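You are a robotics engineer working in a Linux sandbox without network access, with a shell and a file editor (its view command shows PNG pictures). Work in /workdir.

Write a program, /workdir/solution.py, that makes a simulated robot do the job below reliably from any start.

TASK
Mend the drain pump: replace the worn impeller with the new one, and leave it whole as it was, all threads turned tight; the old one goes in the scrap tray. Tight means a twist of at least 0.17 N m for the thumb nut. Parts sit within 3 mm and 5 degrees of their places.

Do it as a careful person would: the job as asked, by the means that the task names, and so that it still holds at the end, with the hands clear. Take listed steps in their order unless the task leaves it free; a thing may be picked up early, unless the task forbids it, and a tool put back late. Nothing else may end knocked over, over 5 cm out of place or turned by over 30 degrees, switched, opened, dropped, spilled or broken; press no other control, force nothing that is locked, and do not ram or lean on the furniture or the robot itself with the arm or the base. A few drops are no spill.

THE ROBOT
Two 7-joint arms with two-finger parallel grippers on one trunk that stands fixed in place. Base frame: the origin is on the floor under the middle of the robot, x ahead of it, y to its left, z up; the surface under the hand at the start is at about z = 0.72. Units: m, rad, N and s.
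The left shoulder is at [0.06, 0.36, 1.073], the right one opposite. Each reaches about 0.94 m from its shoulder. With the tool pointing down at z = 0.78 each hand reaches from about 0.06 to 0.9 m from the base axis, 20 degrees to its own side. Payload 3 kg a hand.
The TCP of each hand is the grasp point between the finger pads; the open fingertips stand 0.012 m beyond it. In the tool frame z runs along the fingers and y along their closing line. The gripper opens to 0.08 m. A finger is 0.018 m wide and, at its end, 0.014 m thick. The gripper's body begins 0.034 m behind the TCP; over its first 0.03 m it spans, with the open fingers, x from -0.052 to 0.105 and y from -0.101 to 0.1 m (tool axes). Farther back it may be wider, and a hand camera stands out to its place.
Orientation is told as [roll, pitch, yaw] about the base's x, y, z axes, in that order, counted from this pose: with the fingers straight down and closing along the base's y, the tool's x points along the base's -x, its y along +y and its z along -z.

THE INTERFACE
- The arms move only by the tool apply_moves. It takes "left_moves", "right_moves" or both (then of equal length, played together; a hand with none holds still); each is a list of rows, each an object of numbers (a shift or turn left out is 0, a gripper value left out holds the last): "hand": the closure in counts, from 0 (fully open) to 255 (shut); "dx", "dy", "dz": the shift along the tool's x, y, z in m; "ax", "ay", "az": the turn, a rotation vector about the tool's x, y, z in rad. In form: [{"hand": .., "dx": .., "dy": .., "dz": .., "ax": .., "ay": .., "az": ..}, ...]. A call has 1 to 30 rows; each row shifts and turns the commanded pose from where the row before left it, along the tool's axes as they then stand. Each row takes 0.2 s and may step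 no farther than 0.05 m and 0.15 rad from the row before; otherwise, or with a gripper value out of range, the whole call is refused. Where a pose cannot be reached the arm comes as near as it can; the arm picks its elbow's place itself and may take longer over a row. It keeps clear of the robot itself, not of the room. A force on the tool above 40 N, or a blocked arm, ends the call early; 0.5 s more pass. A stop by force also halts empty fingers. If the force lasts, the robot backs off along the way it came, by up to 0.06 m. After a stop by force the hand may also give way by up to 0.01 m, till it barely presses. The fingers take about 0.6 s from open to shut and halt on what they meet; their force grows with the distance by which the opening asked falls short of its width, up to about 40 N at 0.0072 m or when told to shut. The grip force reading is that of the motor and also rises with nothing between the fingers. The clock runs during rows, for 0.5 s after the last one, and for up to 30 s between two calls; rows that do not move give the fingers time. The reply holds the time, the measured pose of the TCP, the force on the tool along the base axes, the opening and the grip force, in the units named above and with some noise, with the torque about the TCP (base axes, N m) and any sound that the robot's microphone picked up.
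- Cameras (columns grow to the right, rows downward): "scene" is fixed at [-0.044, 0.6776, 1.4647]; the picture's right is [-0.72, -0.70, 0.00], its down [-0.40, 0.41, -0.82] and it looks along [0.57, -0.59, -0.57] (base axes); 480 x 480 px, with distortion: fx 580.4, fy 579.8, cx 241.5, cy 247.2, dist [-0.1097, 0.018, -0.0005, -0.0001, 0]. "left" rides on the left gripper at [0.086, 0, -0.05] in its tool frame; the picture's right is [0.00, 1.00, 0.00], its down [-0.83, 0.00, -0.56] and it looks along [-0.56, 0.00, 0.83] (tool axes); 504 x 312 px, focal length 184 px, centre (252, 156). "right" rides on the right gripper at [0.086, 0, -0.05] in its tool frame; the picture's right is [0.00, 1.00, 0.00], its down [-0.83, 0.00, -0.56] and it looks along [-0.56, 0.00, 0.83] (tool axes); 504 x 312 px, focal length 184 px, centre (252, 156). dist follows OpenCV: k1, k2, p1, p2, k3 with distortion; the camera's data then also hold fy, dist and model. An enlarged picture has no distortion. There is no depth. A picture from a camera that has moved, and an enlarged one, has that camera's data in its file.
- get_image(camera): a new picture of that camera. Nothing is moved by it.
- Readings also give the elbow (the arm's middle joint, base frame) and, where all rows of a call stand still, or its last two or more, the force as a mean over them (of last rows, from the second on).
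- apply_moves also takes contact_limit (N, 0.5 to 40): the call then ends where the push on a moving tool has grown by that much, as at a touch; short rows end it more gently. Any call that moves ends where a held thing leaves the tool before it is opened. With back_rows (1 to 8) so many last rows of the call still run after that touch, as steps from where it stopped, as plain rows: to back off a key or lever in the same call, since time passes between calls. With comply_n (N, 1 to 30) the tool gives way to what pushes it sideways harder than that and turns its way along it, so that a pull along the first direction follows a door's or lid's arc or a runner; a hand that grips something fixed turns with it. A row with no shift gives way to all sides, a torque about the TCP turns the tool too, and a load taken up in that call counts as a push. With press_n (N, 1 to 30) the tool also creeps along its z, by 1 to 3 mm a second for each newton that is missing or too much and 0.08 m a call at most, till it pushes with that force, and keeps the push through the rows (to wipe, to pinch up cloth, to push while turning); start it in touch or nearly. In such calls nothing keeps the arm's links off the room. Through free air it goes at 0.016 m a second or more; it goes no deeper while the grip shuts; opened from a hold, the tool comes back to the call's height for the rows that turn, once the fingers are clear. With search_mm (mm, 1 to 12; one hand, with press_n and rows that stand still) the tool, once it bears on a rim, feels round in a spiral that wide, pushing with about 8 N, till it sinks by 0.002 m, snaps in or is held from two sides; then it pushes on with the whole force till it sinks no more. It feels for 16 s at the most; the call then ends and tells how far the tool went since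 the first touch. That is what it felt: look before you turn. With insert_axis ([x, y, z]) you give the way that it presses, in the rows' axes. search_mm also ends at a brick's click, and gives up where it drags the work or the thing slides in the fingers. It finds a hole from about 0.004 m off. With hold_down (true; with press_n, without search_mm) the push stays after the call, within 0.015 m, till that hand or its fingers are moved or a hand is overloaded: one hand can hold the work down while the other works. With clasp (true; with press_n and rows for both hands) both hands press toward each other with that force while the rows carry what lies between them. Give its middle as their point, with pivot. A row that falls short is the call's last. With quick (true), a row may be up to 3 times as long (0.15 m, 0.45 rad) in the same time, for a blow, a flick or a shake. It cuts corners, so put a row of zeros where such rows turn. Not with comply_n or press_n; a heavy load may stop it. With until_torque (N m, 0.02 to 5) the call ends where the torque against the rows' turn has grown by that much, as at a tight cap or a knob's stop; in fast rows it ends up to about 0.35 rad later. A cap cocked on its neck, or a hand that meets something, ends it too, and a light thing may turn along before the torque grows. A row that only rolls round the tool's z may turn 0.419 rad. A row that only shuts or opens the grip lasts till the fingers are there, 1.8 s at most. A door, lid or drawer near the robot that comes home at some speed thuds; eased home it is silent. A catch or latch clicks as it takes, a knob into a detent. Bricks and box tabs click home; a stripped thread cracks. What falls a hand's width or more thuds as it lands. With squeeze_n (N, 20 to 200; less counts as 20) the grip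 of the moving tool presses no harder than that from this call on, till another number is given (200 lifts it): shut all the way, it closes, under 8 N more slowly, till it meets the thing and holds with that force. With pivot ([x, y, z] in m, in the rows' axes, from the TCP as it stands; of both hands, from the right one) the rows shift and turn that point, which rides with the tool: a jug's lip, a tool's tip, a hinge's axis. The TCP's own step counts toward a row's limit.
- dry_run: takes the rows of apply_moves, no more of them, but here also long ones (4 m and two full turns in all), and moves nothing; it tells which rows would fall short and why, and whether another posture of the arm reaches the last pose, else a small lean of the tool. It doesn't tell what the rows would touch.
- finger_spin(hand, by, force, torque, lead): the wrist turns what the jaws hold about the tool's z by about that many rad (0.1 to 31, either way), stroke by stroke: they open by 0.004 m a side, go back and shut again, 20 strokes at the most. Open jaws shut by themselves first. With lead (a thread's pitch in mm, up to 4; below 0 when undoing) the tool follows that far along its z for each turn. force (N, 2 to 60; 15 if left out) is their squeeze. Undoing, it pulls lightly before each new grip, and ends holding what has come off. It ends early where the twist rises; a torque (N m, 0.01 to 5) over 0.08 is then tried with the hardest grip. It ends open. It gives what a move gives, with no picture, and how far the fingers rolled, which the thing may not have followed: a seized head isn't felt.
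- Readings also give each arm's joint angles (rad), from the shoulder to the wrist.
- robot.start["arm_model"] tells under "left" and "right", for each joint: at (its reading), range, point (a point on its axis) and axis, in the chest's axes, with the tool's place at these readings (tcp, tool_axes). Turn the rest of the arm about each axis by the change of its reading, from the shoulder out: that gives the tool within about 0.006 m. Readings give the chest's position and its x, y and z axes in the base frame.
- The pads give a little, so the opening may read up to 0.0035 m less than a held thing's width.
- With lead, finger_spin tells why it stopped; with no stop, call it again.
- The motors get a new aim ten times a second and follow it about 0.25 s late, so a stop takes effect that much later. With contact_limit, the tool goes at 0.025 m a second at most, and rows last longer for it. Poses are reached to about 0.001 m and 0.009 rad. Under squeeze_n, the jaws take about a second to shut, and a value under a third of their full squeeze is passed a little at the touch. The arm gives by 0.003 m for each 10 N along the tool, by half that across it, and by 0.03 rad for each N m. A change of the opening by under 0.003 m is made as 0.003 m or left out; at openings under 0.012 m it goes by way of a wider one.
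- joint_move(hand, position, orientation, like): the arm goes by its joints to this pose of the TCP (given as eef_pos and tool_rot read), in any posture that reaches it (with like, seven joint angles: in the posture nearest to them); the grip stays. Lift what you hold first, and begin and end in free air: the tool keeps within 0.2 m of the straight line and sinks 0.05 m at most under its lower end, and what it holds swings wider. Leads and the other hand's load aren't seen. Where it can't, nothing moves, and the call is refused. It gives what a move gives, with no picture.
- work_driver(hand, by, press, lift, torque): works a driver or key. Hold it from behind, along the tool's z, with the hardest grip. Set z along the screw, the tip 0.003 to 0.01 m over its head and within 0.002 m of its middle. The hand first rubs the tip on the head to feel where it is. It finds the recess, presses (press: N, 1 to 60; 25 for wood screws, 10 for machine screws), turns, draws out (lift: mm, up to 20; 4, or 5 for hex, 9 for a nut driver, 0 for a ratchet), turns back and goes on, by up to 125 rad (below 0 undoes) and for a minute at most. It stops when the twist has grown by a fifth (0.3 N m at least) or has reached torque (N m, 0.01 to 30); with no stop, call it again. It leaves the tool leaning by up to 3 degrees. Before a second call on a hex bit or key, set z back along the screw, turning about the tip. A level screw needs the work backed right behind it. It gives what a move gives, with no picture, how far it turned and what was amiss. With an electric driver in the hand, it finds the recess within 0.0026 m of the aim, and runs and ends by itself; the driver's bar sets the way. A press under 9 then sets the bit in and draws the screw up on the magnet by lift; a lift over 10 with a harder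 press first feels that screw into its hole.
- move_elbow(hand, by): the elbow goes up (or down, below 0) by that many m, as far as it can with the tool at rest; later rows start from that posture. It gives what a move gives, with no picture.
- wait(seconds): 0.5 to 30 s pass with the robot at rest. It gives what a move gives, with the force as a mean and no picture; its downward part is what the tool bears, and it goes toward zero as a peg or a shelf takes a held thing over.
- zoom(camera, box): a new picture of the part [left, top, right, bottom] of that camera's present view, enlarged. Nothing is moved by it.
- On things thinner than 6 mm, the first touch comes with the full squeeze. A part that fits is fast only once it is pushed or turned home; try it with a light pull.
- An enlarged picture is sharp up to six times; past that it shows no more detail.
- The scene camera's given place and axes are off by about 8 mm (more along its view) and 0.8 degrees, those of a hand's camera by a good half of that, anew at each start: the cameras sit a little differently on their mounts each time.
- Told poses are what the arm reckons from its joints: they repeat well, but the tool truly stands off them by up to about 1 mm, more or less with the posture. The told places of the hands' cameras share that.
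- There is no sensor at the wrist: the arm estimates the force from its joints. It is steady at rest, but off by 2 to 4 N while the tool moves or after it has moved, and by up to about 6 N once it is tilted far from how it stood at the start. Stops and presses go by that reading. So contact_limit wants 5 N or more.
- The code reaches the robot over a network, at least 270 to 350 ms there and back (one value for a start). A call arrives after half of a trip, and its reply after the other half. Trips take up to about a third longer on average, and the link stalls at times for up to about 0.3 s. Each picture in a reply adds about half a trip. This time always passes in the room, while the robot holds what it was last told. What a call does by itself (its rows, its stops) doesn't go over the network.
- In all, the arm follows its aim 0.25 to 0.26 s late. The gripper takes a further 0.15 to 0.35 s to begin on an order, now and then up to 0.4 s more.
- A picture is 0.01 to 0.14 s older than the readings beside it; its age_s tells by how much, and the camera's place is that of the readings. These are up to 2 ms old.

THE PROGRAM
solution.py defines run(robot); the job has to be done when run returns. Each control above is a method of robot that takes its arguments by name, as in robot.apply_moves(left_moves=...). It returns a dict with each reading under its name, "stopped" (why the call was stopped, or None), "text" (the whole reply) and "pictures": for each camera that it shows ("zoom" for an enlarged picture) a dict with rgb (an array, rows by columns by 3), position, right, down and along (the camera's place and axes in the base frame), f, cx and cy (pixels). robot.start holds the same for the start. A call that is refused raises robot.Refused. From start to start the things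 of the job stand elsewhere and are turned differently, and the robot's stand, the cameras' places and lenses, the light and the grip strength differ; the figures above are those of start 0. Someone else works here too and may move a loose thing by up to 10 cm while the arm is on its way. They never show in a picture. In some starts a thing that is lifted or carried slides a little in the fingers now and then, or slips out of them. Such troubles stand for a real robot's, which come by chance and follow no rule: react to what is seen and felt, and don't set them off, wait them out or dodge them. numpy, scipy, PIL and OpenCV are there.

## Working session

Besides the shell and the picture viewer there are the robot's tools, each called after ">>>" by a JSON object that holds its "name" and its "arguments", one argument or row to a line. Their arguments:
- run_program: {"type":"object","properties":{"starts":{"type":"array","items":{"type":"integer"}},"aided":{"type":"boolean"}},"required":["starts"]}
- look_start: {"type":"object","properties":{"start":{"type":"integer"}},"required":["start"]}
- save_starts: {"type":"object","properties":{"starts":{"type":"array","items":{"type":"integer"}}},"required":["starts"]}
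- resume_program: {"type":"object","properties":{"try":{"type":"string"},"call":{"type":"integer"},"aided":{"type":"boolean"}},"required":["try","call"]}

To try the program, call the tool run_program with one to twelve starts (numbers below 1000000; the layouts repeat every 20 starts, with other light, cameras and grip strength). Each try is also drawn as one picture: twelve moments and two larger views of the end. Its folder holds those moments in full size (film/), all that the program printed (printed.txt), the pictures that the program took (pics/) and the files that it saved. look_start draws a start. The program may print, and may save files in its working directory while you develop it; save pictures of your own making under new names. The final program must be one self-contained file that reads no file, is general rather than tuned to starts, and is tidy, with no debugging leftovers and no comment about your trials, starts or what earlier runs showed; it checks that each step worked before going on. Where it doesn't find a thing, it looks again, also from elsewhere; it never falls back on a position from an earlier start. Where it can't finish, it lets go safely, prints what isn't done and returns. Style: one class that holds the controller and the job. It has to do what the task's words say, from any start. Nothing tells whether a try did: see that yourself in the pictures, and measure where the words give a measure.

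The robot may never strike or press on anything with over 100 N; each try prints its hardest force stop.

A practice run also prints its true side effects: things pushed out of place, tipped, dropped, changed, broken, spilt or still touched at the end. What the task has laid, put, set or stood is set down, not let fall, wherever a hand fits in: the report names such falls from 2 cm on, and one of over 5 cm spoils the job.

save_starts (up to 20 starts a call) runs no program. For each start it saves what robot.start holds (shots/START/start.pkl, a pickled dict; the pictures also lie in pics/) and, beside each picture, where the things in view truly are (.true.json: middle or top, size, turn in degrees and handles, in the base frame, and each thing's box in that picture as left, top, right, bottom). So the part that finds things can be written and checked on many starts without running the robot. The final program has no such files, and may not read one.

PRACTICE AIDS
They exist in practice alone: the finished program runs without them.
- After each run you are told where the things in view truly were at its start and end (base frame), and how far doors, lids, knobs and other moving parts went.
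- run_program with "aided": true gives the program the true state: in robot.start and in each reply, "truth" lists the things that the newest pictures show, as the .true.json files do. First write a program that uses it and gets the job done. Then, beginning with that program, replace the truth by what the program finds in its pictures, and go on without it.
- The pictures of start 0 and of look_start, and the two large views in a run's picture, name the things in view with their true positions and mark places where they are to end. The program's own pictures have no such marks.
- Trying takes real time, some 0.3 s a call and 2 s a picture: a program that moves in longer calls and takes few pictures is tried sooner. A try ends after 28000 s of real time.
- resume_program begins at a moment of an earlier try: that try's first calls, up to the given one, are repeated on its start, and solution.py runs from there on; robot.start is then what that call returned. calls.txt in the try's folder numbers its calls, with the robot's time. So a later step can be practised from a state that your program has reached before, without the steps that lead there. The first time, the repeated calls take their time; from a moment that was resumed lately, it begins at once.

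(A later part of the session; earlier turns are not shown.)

```bash
cd /workdir; for s in 43 55; do echo "-- $s"; awk '/DROP \(.worn/{f=1} f' runs/047_start$s/log.txt | grep "fit \|sightings\|stand_up\|tip_up" | sed -e 's/ tcp .*//' -e 's/ d \[[^]]*\]//' | cut -c5-160 | head -20; done;  echo "-- 40"; awk '/DROP \(.worn/{f=1} f' runs/047_start40/log.txt | grep "fit \|sightings\|stand_up\|tip_up" | sed -e 's/ tcp .*//' -e 's/ d \[[^]]*\]//' | cut -c5-160 | head -16
```

```text
-- 43
  fit how_it_lies pic 71 #525 [388.8, -85.2, 724.0] yaw -0.1 lean 0.7 q 0.09 
  fit how_it_lies pic 71 #525 [380.2, -75.4, 745.6] yaw 127.2 lean 118.6 q 0.10 
  fit how_it_lies pic 73 #533 [424.0, -27.7, 723.8] yaw -0.0 lean 0.5 q 0.17 
  fit how_it_lies pic 73 #533 [413.9, -26.3, 745.2] yaw -158.1 lean 119.0 q 0.20 
stand_up left ['worn impeller'] -> False
sightings left ['worn impeller', '..'] -> [array([ 0.444, -0.086,  0.72 ]), array([ 0.344, -0.11 ,  0.72 ]), array([ 0.432, -0.026,  0.72 ])]
  fit how_it_lies pic 77 #545 [428.4, -88.7, 720.2] yaw -0.1 lean 0.4 q 0.19 
  fit how_it_lies pic 77 #545 [437.5, -83.7, 741.3] yaw 135.6 lean 119.1 q 0.26 
stand_up left ['worn impeller'] -> False
  fit how_it_lies pic 79 #553 [352.0, -92.2, 720.1] yaw -0.1 lean 0.3 q 0.12 
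  fit how_it_lies pic 79 #553 [349.4, -96.7, 741.1] yaw 43.7 lean 119.2 q 0.42 
stand_up left ['worn impeller'] -> False
  fit how_it_lies pic 81 #561 [424.0, -27.7, 720.0] yaw -0.0 lean 0.0 q 0.14 
  fit how_it_lies pic 81 #561 [419.8, -16.8, 741.7] yaw -82.0 lean 118.5 q 0.30 
stand_up left ['worn impeller'] -> False
sightings left ['worn impeller', '..'] -> [array([ 0.34 , -0.054,  0.72 ]), array([ 0.432, -0.038,  0.72 ]), array([ 0.348, -0.118,  0.72 ])]
  fit how_it_lies pic 85 #573 [346.1, -40.1, 723.9] yaw -0.0 lean 0.1 q 0.16 
  fit how_it_lies pic 85 #573 [342.7, -43.4, 745.5] yaw -14.1 lean 119.2 q 0.25 
stand_up left ['worn impeller'] -> False
  fit how_it_lies pic 87 #581 [420.1, -27.9, 723.8] yaw 0.0 lean 0.2 q 0.16 
-- 55
  fit how_it_lies pic 68 #526 [695.9, -122.3, 723.9] yaw -0.0 lean 0.1 q 0.08 
  fit how_it_lies pic 68 #526 [700.2, -63.7, 745.6] yaw 105.2 lean 119.3 q 0.06 
  fit how_it_lies pic 70 #534 [651.4, -86.3, 724.0] yaw 0.0 lean 0.1 q 0.10 
  fit how_it_lies pic 70 #534 [641.7, -82.0, 745.5] yaw -36.9 lean 117.4 q 0.21 
stand_up right ['worn impeller'] -> False
sightings right ['worn impeller', '..'] -> [array([ 0.64 , -0.082,  0.72 ]), array([ 0.74 , -0.062,  0.72 ]), array([ 0.652, -0.142,  0.72 ])]
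  fit how_it_lies pic 74 #546 [651.9, -83.9, 724.2] yaw 0.0 lean 0.2 q 0.11 
  fit how_it_lies pic 74 #546 [640.7, -78.4, 744.7] yaw -39.1 lean 119.0 q 0.26 
stand_up right ['worn impeller'] -> False
  fit how_it_lies pic 76 #554 [724.0, -64.0, 719.9] yaw -0.0 lean 0.2 q 0.14 
  fit how_it_lies pic 76 #554 [731.1, -61.3, 741.4] yaw -127.5 lean 119.1 q 0.31 
stand_up right ['worn impeller'] -> False
  fit how_it_lies pic 78 #562 [651.5, -138.7, 720.2] yaw 0.0 lean 0.1 q 0.15 
  fit how_it_lies pic 78 #562 [640.6, -132.0, 741.4] yaw 16.6 lean 119.1 q 0.13 
stand_up right ['worn impeller'] -> False
sightings right ['worn impeller', '..'] -> [array([ 0.656, -0.158,  0.72 ]), array([ 0.644, -0.094,  0.72 ]), array([ 0.744, -0.074,  0.72 ])]
  fit how_it_lies pic 82 #574 [649.8, -139.9, 720.0] yaw 0.0 lean 0.1 q 0.13 
  fit how_it_lies pic 82 #574 [661.1, -147.5, 741.3] yaw 90.0 lean 119.6 q 0.20 
stand_up right ['worn impeller'] -> False
  fit how_it_lies pic 84 #582 [650.9, -75.1, 724.0] yaw -0.0 lean 0.2 q 0.09 
-- 40
  fit how_it_lies pic 59 #473 [263.6, -28.0, 724.0] yaw 0.1 lean 0.4 q 0.09 
  fit how_it_lies pic 59 #473 [273.2, -20.6, 745.2] yaw 44.2 lean 118.7 q 0.23 
  fit how_it_lies pic 61 #481 [332.2, 21.3, 720.0] yaw 0.1 lean 0.5 q 0.14 
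  fit how_it_lies pic 61 #481 [327.1, 29.2, 741.3] yaw -97.4 lean 119.0 q 0.37 
stand_up left ['worn impeller'] -> False
sightings left ['worn impeller', '..'] -> [array([0.34 , 0.014, 0.72 ]), array([0.236, 0.018, 0.72 ]), array([ 0.236, -0.05 ,  0.72 ])]
  fit how_it_lies pic 65 #493 [331.9, 13.5, 720.1] yaw 0.1 lean 0.4 q 0.13 
  fit how_it_lies pic 65 #493 [334.8, 17.5, 742.1] yaw -150.5 lean 119.3 q 0.24 
stand_up left ['worn impeller'] -> False
  fit how_it_lies pic 67 #501 [254.7, 17.1, 720.0] yaw 0.0 lean 0.3 q 0.11 
  fit how_it_lies pic 67 #501 [201.8, 23.2, 743.1] yaw 179.6 lean 121.4 q 0.20 
stand_up left ['worn impeller'] -> False
  fit how_it_lies pic 69 #509 [251.1, -33.3, 720.0] yaw 0.0 lean 0.1 q 0.11 
  fit how_it_lies pic 69 #509 [258.1, -32.8, 742.0] yaw 22.1 lean 119.4 q 0.28 
stand_up left ['worn impeller'] -> False
sightings left ['worn impeller', '..'] -> [array([0.336, 0.002, 0.72 ]), array([ 0.24 , -0.058,  0.72 ]), array([0.24, 0.01, 0.72])]
```

```bash
cd /workdir; wc -l dev/sol.py; sed -n 1,420p dev/sol.py
```

```text
1208 dev/sol.py
"""Replace the drain pump's worn impeller and put the pump together again.

Lengths are in metres and angles in radians; only the parts' shapes are in millimetres.
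"""
import cv2
import numpy as np
from scipy.sparse import csgraph, csr_matrix
from scipy.spatial import cKDTree
from scipy.spatial.transform import Rotation

TABLE = 0.72
CARRY = 0.90
SHOULDER = {'left': np.array([0.06, 0.36]), 'right': np.array([0.06, -0.36])}
SIDE = {'left': 1, 'right': -1}
REACH = (0.31, 0.775)
WRIST_RANGE = 2.75
UP = np.array([0.0, 0.0, 1.0])
STILL = [{}, {}]
STROKE = 0.415
TIGHT = 0.2
LEAN = (-0.42, 0.84)
LOWEST = 0.0175

CAMERA_TILT = np.radians(34.2)
CAMERA_AT = np.array([0.086, 0.0, -0.05])
CAMERA_AXES = np.array([[0.0, -np.cos(CAMERA_TILT), -np.sin(CAMERA_TILT)],
                        [1.0, 0.0, 0.0],
                        [0.0, -np.sin(CAMERA_TILT), np.cos(CAMERA_TILT)]])

# The gripper's body as discs: height of their underside over the TCP, radius, centres in the tool's x and y.
BODY = [(0.034, 0.031, [(0.0, y) for y in np.linspace(-0.07, 0.07, 7)] + [(0.04, 0.0), (0.078, 0.0)]),
        (0.043, 0.023, [(-0.03, -0.012), (-0.03, 0.012)])]

CELL = 0.004
GRID = np.stack(np.meshgrid(np.arange(0.1, 1.0, CELL), np.arange(-0.65, 0.85, CELL), indexing='ij'), axis=-1)
SPOTS = GRID[::3, ::3].reshape(-1, 2)

STUD_ANGLES = np.radians([0, 120, 240])
STUDS = [(60 * np.cos(a), 60 * np.sin(a)) for a in STUD_ANGLES]


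def spokes(count, near, far, half_width, z):
    """Both top edges of evenly spread radial ribs."""
    return [[(r * np.cos(a) - s * np.sin(a), r * np.sin(a) + s * np.cos(a), z) for r in (near, far)]
            for a in np.arange(count) * 2 * np.pi / count for s in (-half_width, half_width)]


# Shapes: solid drums (x, y, radius, bottom, top), round edges (x, y, radius, z) and straight edges.
PUMP = dict(radius=0.074, height=0.137,
            drums=[(0, 0, 38, 67, 72), (0, 0, 25, 72, 119), (0, 0, 13.7, 119, 137), (0, 0, 15.2, 130, 133)]
            + [(x, y, 12.2, 80, 90) for x, y in STUDS],
            rings=[(0, 0, 9.7, 137), (0, 0, 13.7, 137), (0, 0, 25, 119), (0, 0, 38, 71.7)]
            + [(x, y, r, 90) for r in (3, 12.2) for x, y in STUDS])

# seat: the foot's height over the table when fitted; entry: how far above that it engages; push: N to get it home;
# grip: the TCP's height over the foot; waist: the height of the widest outline; period: its rotational symmetry.
# For parts that may fall over, leans: the degrees at which they can rest; pinch: the height at which to take them then.
NUT = dict(colour='yellow', radius=0.0122, waist=0.018, height=0.018, seat=0.072, entry=0.013, push=6,
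           grip=0.0185, turning=0.0235, width=0.0239, opening=0.038, squeeze=30,
           drums=[(0, 0, 12.2, 8, 17.4), (0, 0, 6, 0, 8)],
           rings=[(0, 0, 3.3, 18), (0, 0, 12.3, 17.4), (0, 0, 12.4, 7.8)],
           leans=(0, 49, 90, 180), pinch=0.013, underside=[(0, 0, 6, 0), (0, 0, 3.3, 0), (0, 0, 6, 7.8)])
COVER = dict(colour='plain', radius=0.072, core=0.038, waist=0.005, height=0.07, seat=0.067, entry=0.018, push=8,
             grip=0.0415, width=0.0495, opening=0.072, squeeze=40, period=2 * np.pi / 3,
             drums=[(0, 0, 38, 0, 4), (0, 0, 25, 4, 51.4), (0, 0, 13.7, 52, 70), (0, 0, 15.2, 63, 66)],
             rings=[(0, 0, 9.7, 70), (0, 0, 13.6, 70), (0, 0, 25.1, 51.4), (0, 0, 38.3, 3.9)]
             + [(x, y, 3.4, 4.2) for x, y in STUDS], lines=spokes(3, 39, 53, 8, 4.2))
STRAINER = dict(colour='yellow', radius=0.02, waist=0.034, height=0.045, seat=0.067, entry=0.014, push=8,
                grip=0.0465, width=0.0148, opening=0.034, squeeze=20, leans=(0, 90), pinch=0.02,
                drums=[(0, 0, 19.7, 0, 32.4), (0, 0, 7.9, 33.4, 44.6)],
                rings=[(0, 0, 19.9, 32.4), (0, 0, 19.6, 0), (0, 0, 7.9, 33.5), (0, 0, 7.9, 44.6)])
PLATE = dict(colour='plain', radius=0.035, waist=0.009, height=0.022, seat=0.058, entry=0.008, push=10,
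             grip=0.024, width=0.0315, opening=0.048, squeeze=200, tamp=(0.022, 0.022),
             drums=[(0, 0, 35, 7, 8.4), (0, 0, 16.1, 9, 21.7)],
             rings=[(0, 0, 35, 8.4), (0, 0, 16.1, 21.7), (0, 0, 11.9, 21.7), (0, 0, 16.1, 9.2)])
CAP = dict(colour='red', radius=0.0083, waist=0.012, height=0.014, seat=0.075, entry=0.009, push=28,
           grip=0.015, width=0.0163, opening=0.032, squeeze=200, tamp=(0.0, 0.015),
           drums=[(0, 0, 8.6, 0, 13.9)], rings=[(0, 0, 8.5, 13.9), (0, 0, 8.6, 0)],
           leans=(0, 90, 180), pinch=0.007, underside=[(0, 0, 3.2, 0)])
IMPELLER = dict(colour='plain', radius=0.023, waist=0.002, height=0.03, seat=0.0443, entry=0.039, push=28,
                engaged=0.037, grip=0.034, width=0.0148, opening=0.027, squeeze=200, tamp=(0.022, 0.012), period=np.pi / 3,
                drums=[(0, 0, 23, 0, 2.8), (0, 0, 7.9, 2.8, 29.9)],
                rings=[(0, 0, 23, 2.8), (0, 0, 8, 29.9), (0, 0, 3.15, 30.1)], lines=spokes(6, 9, 22, 1, 12.8),
                leans=(0, 119), pinch=0.002)
WORN = dict(IMPELLER, grip=0.032, rings=IMPELLER['rings'][:2], lines=spokes(6, 9, 15, 1, 12))
TRAY = dict(colour='plain', radius=0.08, core=0.01, straight=(0.055, 0.04), waist=0.03, height=0.03, floor=0.004,
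            drums=[(0, 0, 78, 0, 30)])


def turn(vector):
    return Rotation.from_rotvec(vector).as_matrix()


def tool_axes(angles):
    return Rotation.from_euler('xyz', angles).as_matrix() @ np.diag([-1.0, 1.0, -1.0])


def heading(attitude):
    return np.arctan2(attitude[1, 0], attitude[0, 0])


def lean(attitude):
    return np.arccos(min(attitude[2, 2], 1.0))


def nearest(angle, to, period=2 * np.pi):
    return to + (angle - to + period / 2) % period - period / 2


def apart(a, b):
    return np.linalg.norm(np.asarray(a)[..., :2] - np.asarray(b)[..., :2], axis=-1)


def spaced(points, step):
    """Points at even distances of at most step along the line through the given ones."""
    along = np.r_[0, np.cumsum(np.linalg.norm(np.diff(points, axis=0), axis=1))]
    stations = np.linspace(0, along[-1], int(along[-1] / step) + 2)
    return np.column_stack([np.interp(stations, along, column) for column in np.transpose(points)])


def closure(opening):
    return float(np.clip(255 * (1 - opening / 0.08), 0, 255))


def sample(image, pixels):
    """The image's values at these (column, row) places."""
    flat = pixels.reshape(1, -1, 2).astype(np.float32)
    pieces = [cv2.remap(image, flat[:, i:i + 30000], None, cv2.INTER_LINEAR, borderMode=cv2.BORDER_REPLICATE)
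              for i in range(0, flat.shape[1], 30000)]
    return np.concatenate(pieces, axis=1).reshape(pixels.shape[:-1] + image.shape[2:])


def read_map(values, places):
    return sample(values, ((places[..., :2] - GRID[0, 0]) / CELL)[..., ::-1])


def distance_to(mask):
    return cv2.distanceTransform((~mask).astype(np.uint8), cv2.DIST_L2, 5) * CELL


def depth(part, tilt):
    """How far the part reaches below the middle of its foot when it leans by this angle."""
    return max(0, *(radius * np.sin(tilt) - z * np.cos(tilt) for _, _, radius, *ends in part['drums'] for z in ends)) / 1000


def hang(part, tool):
    """How far the held part reaches below the TCP when the tool has these axes."""
    return depth(part, lean(tool @ part['attitude'])) - (tool @ part['offset'])[2]


def behind(drums, points, eye):
    """Which points the upright drums hide from the eye."""
    ray = eye - points
    hidden = np.zeros(points.shape[:-1], bool)
    for x, y, radius, bottom, top in drums:
        offset = points[..., :2] - (x, y)
        first, last = np.sort([(z - points[..., 2]) / (ray[..., 2] + 1e-9) for z in (bottom + 0.3, top - 0.3)], axis=0)
        first = np.maximum(first, 0)
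        closest = np.clip(-(offset * ray[..., :2]).sum(-1) / ((ray[..., :2] ** 2).sum(-1) + 1e-9), first, last)
        hidden |= (first < last) & (np.linalg.norm(offset + closest[..., None] * ray[..., :2], axis=-1) < radius - 0.3)
    return hidden


class PumpRepair:
    """A LookupError means that a part is not where it should be, and the step is begun again;
    a RuntimeError means that the job cannot go on."""

    def __init__(self, robot):
        self.robot = robot
        self.now = robot.start
        self.hand = None
        self.held = None
        self.mount = {hand: np.zeros(6) for hand in SHOULDER}
        self.lens = {}
        self.greenness = {}
        self.pump = {}
        self.free = None
        self.leftmost = 0.45
        self.ground = np.zeros(GRID.shape[:2], np.float32)
        self.nuts = [dict(NUT, name=f'thumb nut {i + 1}', stud=i) for i in range(3)]
        self.stack = [dict(COVER, name='cover'), dict(STRAINER, name='strainer'),
                      dict(PLATE, name='wear plate'), dict(CAP, name='shaft cap')]
        self.worn = dict(WORN, name='worn impeller')
        self.new = dict(IMPELLER, name='new impeller')
        self.tray = dict(TRAY, name='scrap tray')
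        self.things = self.nuts + self.stack + [self.worn, self.new, self.tray]
        for thing in self.things:
            thing.update(where=None, at=None, yaw=0.0, last_yaw=0.0)

    # Moving the arms

    def tcp(self):
        return np.array(self.now[self.hand + '_eef_pos'])

    def width(self):
        return self.now[self.hand + '_width']

    def easy_yaw(self, place, hand=None):
        """The yaw at which the wrist stands in the middle of its range."""
        hand = hand or self.hand
        x, y = np.moveaxis(np.asarray(place)[..., :2] - SHOULDER[hand], -1, 0)
        return np.arctan2(y, x) - SIDE[hand] * np.pi / 4

    def angles(self):
        roll, pitch, yaw = self.now[self.hand + '_tool_rot']
        return np.array([roll, pitch, nearest(yaw, self.easy_yaw(self.tcp()))])

    def spare_reach(self, hand, place):
        distance, other = apart(place, SHOULDER[hand]), apart(place, SHOULDER[hand] * [1, -1])
        return np.min([distance - REACH[0], REACH[1] - distance, other - 0.19, self.leftmost - place[..., 1]], axis=0)

    def send(self, rows, **options):
        self.now = self.robot.apply_moves(**{self.hand + '_moves': rows}, **options)
        if self.held and (self.width() < self.held['width'] - 0.004 or 'left the tool' in (self.now['stopped'] or '')):
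            part, self.held = self.held, None
            part.update(where='lost', at=np.r_[self.tcp()[:2], TABLE])
            if 'home' in part and apart(part['at'], part['home'][0]) < 0.015:
                part.update(where='pump', at=part['home'][0])
            raise LookupError(f"the {part['name']} slipped out of the fingers")
        return self.now['stopped']

    def path(self, start, goal, count):
        """Places along a straight line that is bent outward where it would pass too near the shoulder."""
        shoulder = SHOULDER[self.hand]
        places = np.linspace(start, goal, count + 1)[1:]
        least = min(0.38, apart(start, shoulder), apart(goal, shoulder))
        places[:, :2] = shoulder + (places[:, :2] - shoulder) * np.maximum(1, least / apart(places, shoulder))[:, None]
        return places

    def rows(self, places, attitudes):
        """The rows that lead from the present pose through these places with these angles."""
        place, axes, rows = self.tcp(), tool_axes(self.angles()), []
        for target, attitude in zip(places, attitudes):
            shift = np.round(axes.T @ (target - place), 4)
            twist = np.round(Rotation.from_matrix(axes.T @ tool_axes(attitude)).as_rotvec(), 3)
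            rows.append(dict(zip(('dx', 'dy', 'dz', 'ax', 'ay', 'az'), map(float, [*shift, *twist]))))
            place, axes = place + axes @ shift, axes @ turn(twist)
        return rows

    def move(self, goal, yaw, pitch=0.0, exact=False, opening=None):
        """Go to a pose through free air, correcting until the readings agree with it."""
        goal, angles = np.array(goal, float), np.array([0.0, pitch, yaw])
        stride, swing = (0.012, 0.1) if self.held else (0.036, 0.14)
        for _ in range(6):
            place, first = self.tcp(), self.angles()
            count = int(max(np.linalg.norm(goal - place) / stride, np.linalg.norm(angles - first) / swing)) + 1
            rows = self.rows(self.path(place, goal, count), np.linspace(first, angles, count + 1)[1:])
            if opening is not None:
                rows[0]['hand'], opening = closure(opening), None
            caution = {'contact_limit': 25 if pitch else 12} if goal[2] < min(self.tcp()[2] - 0.005, 0.96) else {}
            if self.send((rows + STILL)[:30], **caution):
                raise LookupError(f'the {self.hand} hand was stopped on its way')
            level, height = apart(self.tcp(), goal), abs(self.tcp()[2] - goal[2])
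            askew = np.abs(self.angles() - angles).max()
            if (level < 0.0003 and height < 0.001 and askew < 0.004) if exact else max(level, height, askew / 6) < 0.002:
                return
        if max(level, height, askew / 10) > 0.004:
            raise RuntimeError(f'the {self.hand} hand cannot reach {goal.round(3)}')

    def rise(self, z):
        if self.tcp()[2] < z - 0.003:
            self.move([*self.tcp()[:2], z], self.angles()[2])

    def travel(self, place, yaw, z=None, opening=None):
        """Go up, then over to the place high enough to clear everything."""
        if self.held:
            return self.carry(place, yaw, z or 0.0)
        start, heights, level = self.tcp(), self.heights(), CARRY
        places = self.path(start, np.r_[place[:2], start[2]], 24)
        yaws = np.linspace(self.angles()[2], yaw, 25)[1:]
        spread = max(self.width(), opening or 0)
        while level < 1.02 and self.clearance(heights, places, yaws, level - 0.008, spread).min() < 0.008:
            level += 0.01
        self.rise(level)
        self.move([*place[:2], max(level, z or 0)], yaw, opening=opening)
        if z and level > z + 0.003:
            self.move([*place[:2], z], yaw)

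    def routes(self):
        """What it costs to carry the held part to each of SPOTS, and the spot before each on the cheapest way.

        Passing over or near other things costs more, so that a part that slips lands on bare table.
        """
        room = read_map(distance_to(~self.free | (self.heights() > 0.001)), SPOTS) - self.held['radius']
        stretch = np.maximum(1 - self.spare_reach(self.hand, SPOTS) / 0.04, 0)
        risk = 1 + 8 * np.clip(1 - room / 0.04, 0, 1) + 8 * stretch ** 2
        a, b = cKDTree(SPOTS).query_pairs(7 * CELL, output_type='ndarray').T
        graph = csr_matrix((apart(SPOTS[a], SPOTS[b]) * (risk[a] + risk[b]) / 2, (a, b)), shape=(len(SPOTS),) * 2)
        return csgraph.dijkstra(graph, False, apart(SPOTS, self.tcp()).argmin(), return_predecessors=True)

    def low_way(self, place, yaw, z):
        """Places and angles along the cheapest way, at which the held part and the gripper just clear what they pass."""
        before, spots = self.routes()[1], [apart(SPOTS, place).argmin()]
        while before[spots[-1]] >= 0:
            spots.append(before[spots[-1]])
        way, heights = spaced([self.tcp()[:2], *SPOTS[spots[-2:0:-1]], place[:2]], 0.005), self.heights()
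        yaws = np.linspace(self.angles()[2], yaw, len(way))
        disc = cv2.getStructuringElement(cv2.MORPH_ELLIPSE, [2 * int(self.held['radius'] / CELL) + 9] * 2)
        under = np.maximum(read_map(cv2.dilate(heights, disc), way), 0.024)
        levels = TABLE + under + 0.012 + hang(self.held, tool_axes([0, 0, yaw]))
        for level in np.arange(levels.min(), 1.02, 0.01):
            blocked = self.clearance(heights, way, yaws, level - 0.008, self.width()) < 0.012
            if not blocked.any():
                break
            levels[blocked] = np.maximum(levels[blocked], level + 0.01)
        levels[[0, -1]] = np.maximum(levels[[0, -1]], [self.tcp()[2], z])
        ramps = levels - 2 * np.maximum(apart(way[:, None], way) - 0.005, 0)
        return np.c_[way, ramps.max(axis=1), np.outer(yaws, UP)]

    def carry(self, place, yaw, z):
        scale = np.repeat([1, 8], 3)
        poses = np.vstack([np.r_[self.tcp(), self.angles()], self.low_way(place, yaw, z)])
        poses = spaced(poses / scale, 0.012)[1:] * scale
        for first in range(0, len(poses), 28):
            if self.send(self.rows(*np.hsplit(poses[first:first + 28], 2)) + STILL):
                raise LookupError(f'the {self.hand} hand was stopped on its way')
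        if apart(self.tcp(), place) > 0.002 or abs(self.angles()[2] - yaw) > 0.012:
            self.move(poses[-1, :3], yaw)

    def feel_down(self, z, force, step=0.001):
        """Go straight down until the push has grown by this force; tells whether the tool met something."""
        distance = self.tcp()[2] - z
        depths = np.round(np.linspace(0, distance, int(max(np.ceil(distance / step), 1)) + 1), 4)
        rows, stopped = [{'dz': float(d)} for d in np.diff(depths)] + STILL, None
        while rows and not stopped:
            count = (len(rows) - 1) % 30 + 1
            stopped, rows = self.send(rows[:count], contact_limit=force), rows[count:]
        shortfall = self.tcp()[2] - z
        if stopped or shortfall > 0.003:
            self.send([{'dz': 0.0 if stopped else -shortfall}] + STILL)
            return True
        return False

    def pull_up(self, distance):
        count = int(np.clip(np.ceil(distance / 0.002), 1, 28))
        return not self.send([{'dz': -distance / count}] * count + STILL)

    def open(self, opening):
        self.held = None
        self.send([{'hand': closure(opening)}] + STILL)

    def rest(self):
        self.travel(np.array([0.42, min(0.58 * SIDE[self.hand], self.leftmost)]), 0.0, 1.02)

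    def use(self, hand):
        if self.hand != hand:
            self.rest()
            self.hand = hand

    # Pictures

    def view(self, picture):
        rgb = picture['rgb'].astype(np.float32)
        return dict(hand=self.hand, tcp=self.tcp(), tool=tool_axes(self.angles()), width=self.width(), rgb=rgb,
                    smooth=cv2.GaussianBlur(np.sqrt(rgb + 10), (0, 0), 0.8), size=np.array(rgb.shape[1::-1]),
                    f=picture['f'], centre=np.array([picture['cx'], picture['cy']]) - 0.5)

    def wide_view(self):
        view = self.view(self.robot.get_image(camera=self.hand)['pictures'][self.hand])
        self.lens[self.hand] = {key: view[key] for key in ('f', 'centre', 'size')}
        return view

    def close_up(self, shape, origin, margin):
        lens = self.lens[self.hand]
        rim = [(shape['radius'] + margin) * np.array([np.cos(a), np.sin(a), 0]) + z * UP
               for a in np.arange(12) * np.pi / 6 for z in (shape.get('bottom', 0), shape['height'] * shape.get('top', 1))]
        pixels, _ = self.project(dict(lens, hand=self.hand, tcp=self.tcp(), tool=tool_axes(self.angles()), width=0.08),
                                 origin + np.array(rim))
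        low, high = np.clip([pixels.min(0), pixels.max(0)], 0, lens['size'])
        half = np.maximum(high - low, lens['size'] / 6) / 2
        middle = np.clip((low + high) / 2, half, lens['size'] - half)
        box = [int(round(v)) for v in (*(middle - half), *(middle + half))]
        return self.view(self.robot.zoom(camera=self.hand, box=box)['pictures']['zoom'])

    def camera(self, view):
        error, axes = self.mount[view['hand']], view['tool'] @ CAMERA_AXES
        return view['tcp'] + view['tool'] @ CAMERA_AT + axes @ error[:3], axes @ turn(error[3:])

    def project(self, view, points):
        """The points' pixels, and whether they are in the picture and not behind the gripper."""
        eye, axes = self.camera(view)
        local = (points - eye) @ axes
        pixels = view['centre'] + view['f'] * local[..., :2] / np.maximum(local[..., 2:], 1e-3)
        seen = (local[..., 2] > 0.02) & (pixels > 2).all(-1) & (pixels < view['size'] - 3).all(-1)
        start, ray = (eye - view['tcp']) @ view['tool'], (points - eye) @ view['tool']
        for face in (0.01, -0.01):
            share = (face - start[0]) / np.minimum(ray[..., 0], -1e-6)
            gap = np.abs(start[1] + share * ray[..., 1]) - view['width'] / 2
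            z = start[2] + share * ray[..., 2]
            finger = (z < 0.0135) & (gap > -0.0008) & (gap < 0.02 - 1.3 * np.minimum(z, 0))
            seen &= ~((share < 1) & (finger | (z < -0.03)))
        return pixels, seen

    def colours(self, view, points):
        """How green, yellow, red or plain the points look, each from 0 to 1; all are 0 where they are not seen."""
        r, g, b = np.moveaxis(np.log(cv2.GaussianBlur(view['rgb'], (0, 0), 0.8) + 12), 2, 0)
        greenness = np.minimum(g - (r + b) / 2, g - r)
        level = self.greenness.setdefault(view['hand'], max(np.percentile(greenness, 80), 0.08))
        tints = np.clip(np.dstack([(greenness / level - 0.3) / 0.3,
                                   (np.minimum(r, g) - b - 0.15) / 0.2 * (r > g - 0.06) * (r < g + 0.5),
                                   (r - g - 0.4) / 0.25]), 0, 1).astype(np.float32)
        pixels, seen = self.project(view, points)
        green, yellow, red = np.moveaxis(sample(tints, pixels) * seen[..., None], -1, 0)
        return dict(green=green, yellow=yellow, red=red, plain=np.clip(seen - green - yellow - red, 0, 1))

    def from_above(self, view, height):
        return self.colours(view, np.dstack([GRID, np.full(GRID.shape[:2], TABLE + height)]))

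    # Fitting shapes to pictures

    def outline(self, shape, view, origin, attitude):
        """Points on the shape's edges that the view can see, with their pixels and the edges' normals there."""
        eye = attitude.T @ (self.camera(view)[0] - origin) * 1000
        spacing = 4 * np.linalg.norm(eye) / view['f']
        points, along = [], []
        for x, y, radius, z in shape['rings']:
            a = np.linspace(0, 2 * np.pi, int(np.clip(2 * np.pi * radius / spacing, 24, 90)), endpoint=False)
            points.append(np.c_[x + radius * np.cos(a), y + radius * np.sin(a), z + 0 * a])
            along.append(np.c_[-np.sin(a), np.cos(a), 0 * a])
        lines = list(shape.get('lines', ()))
```

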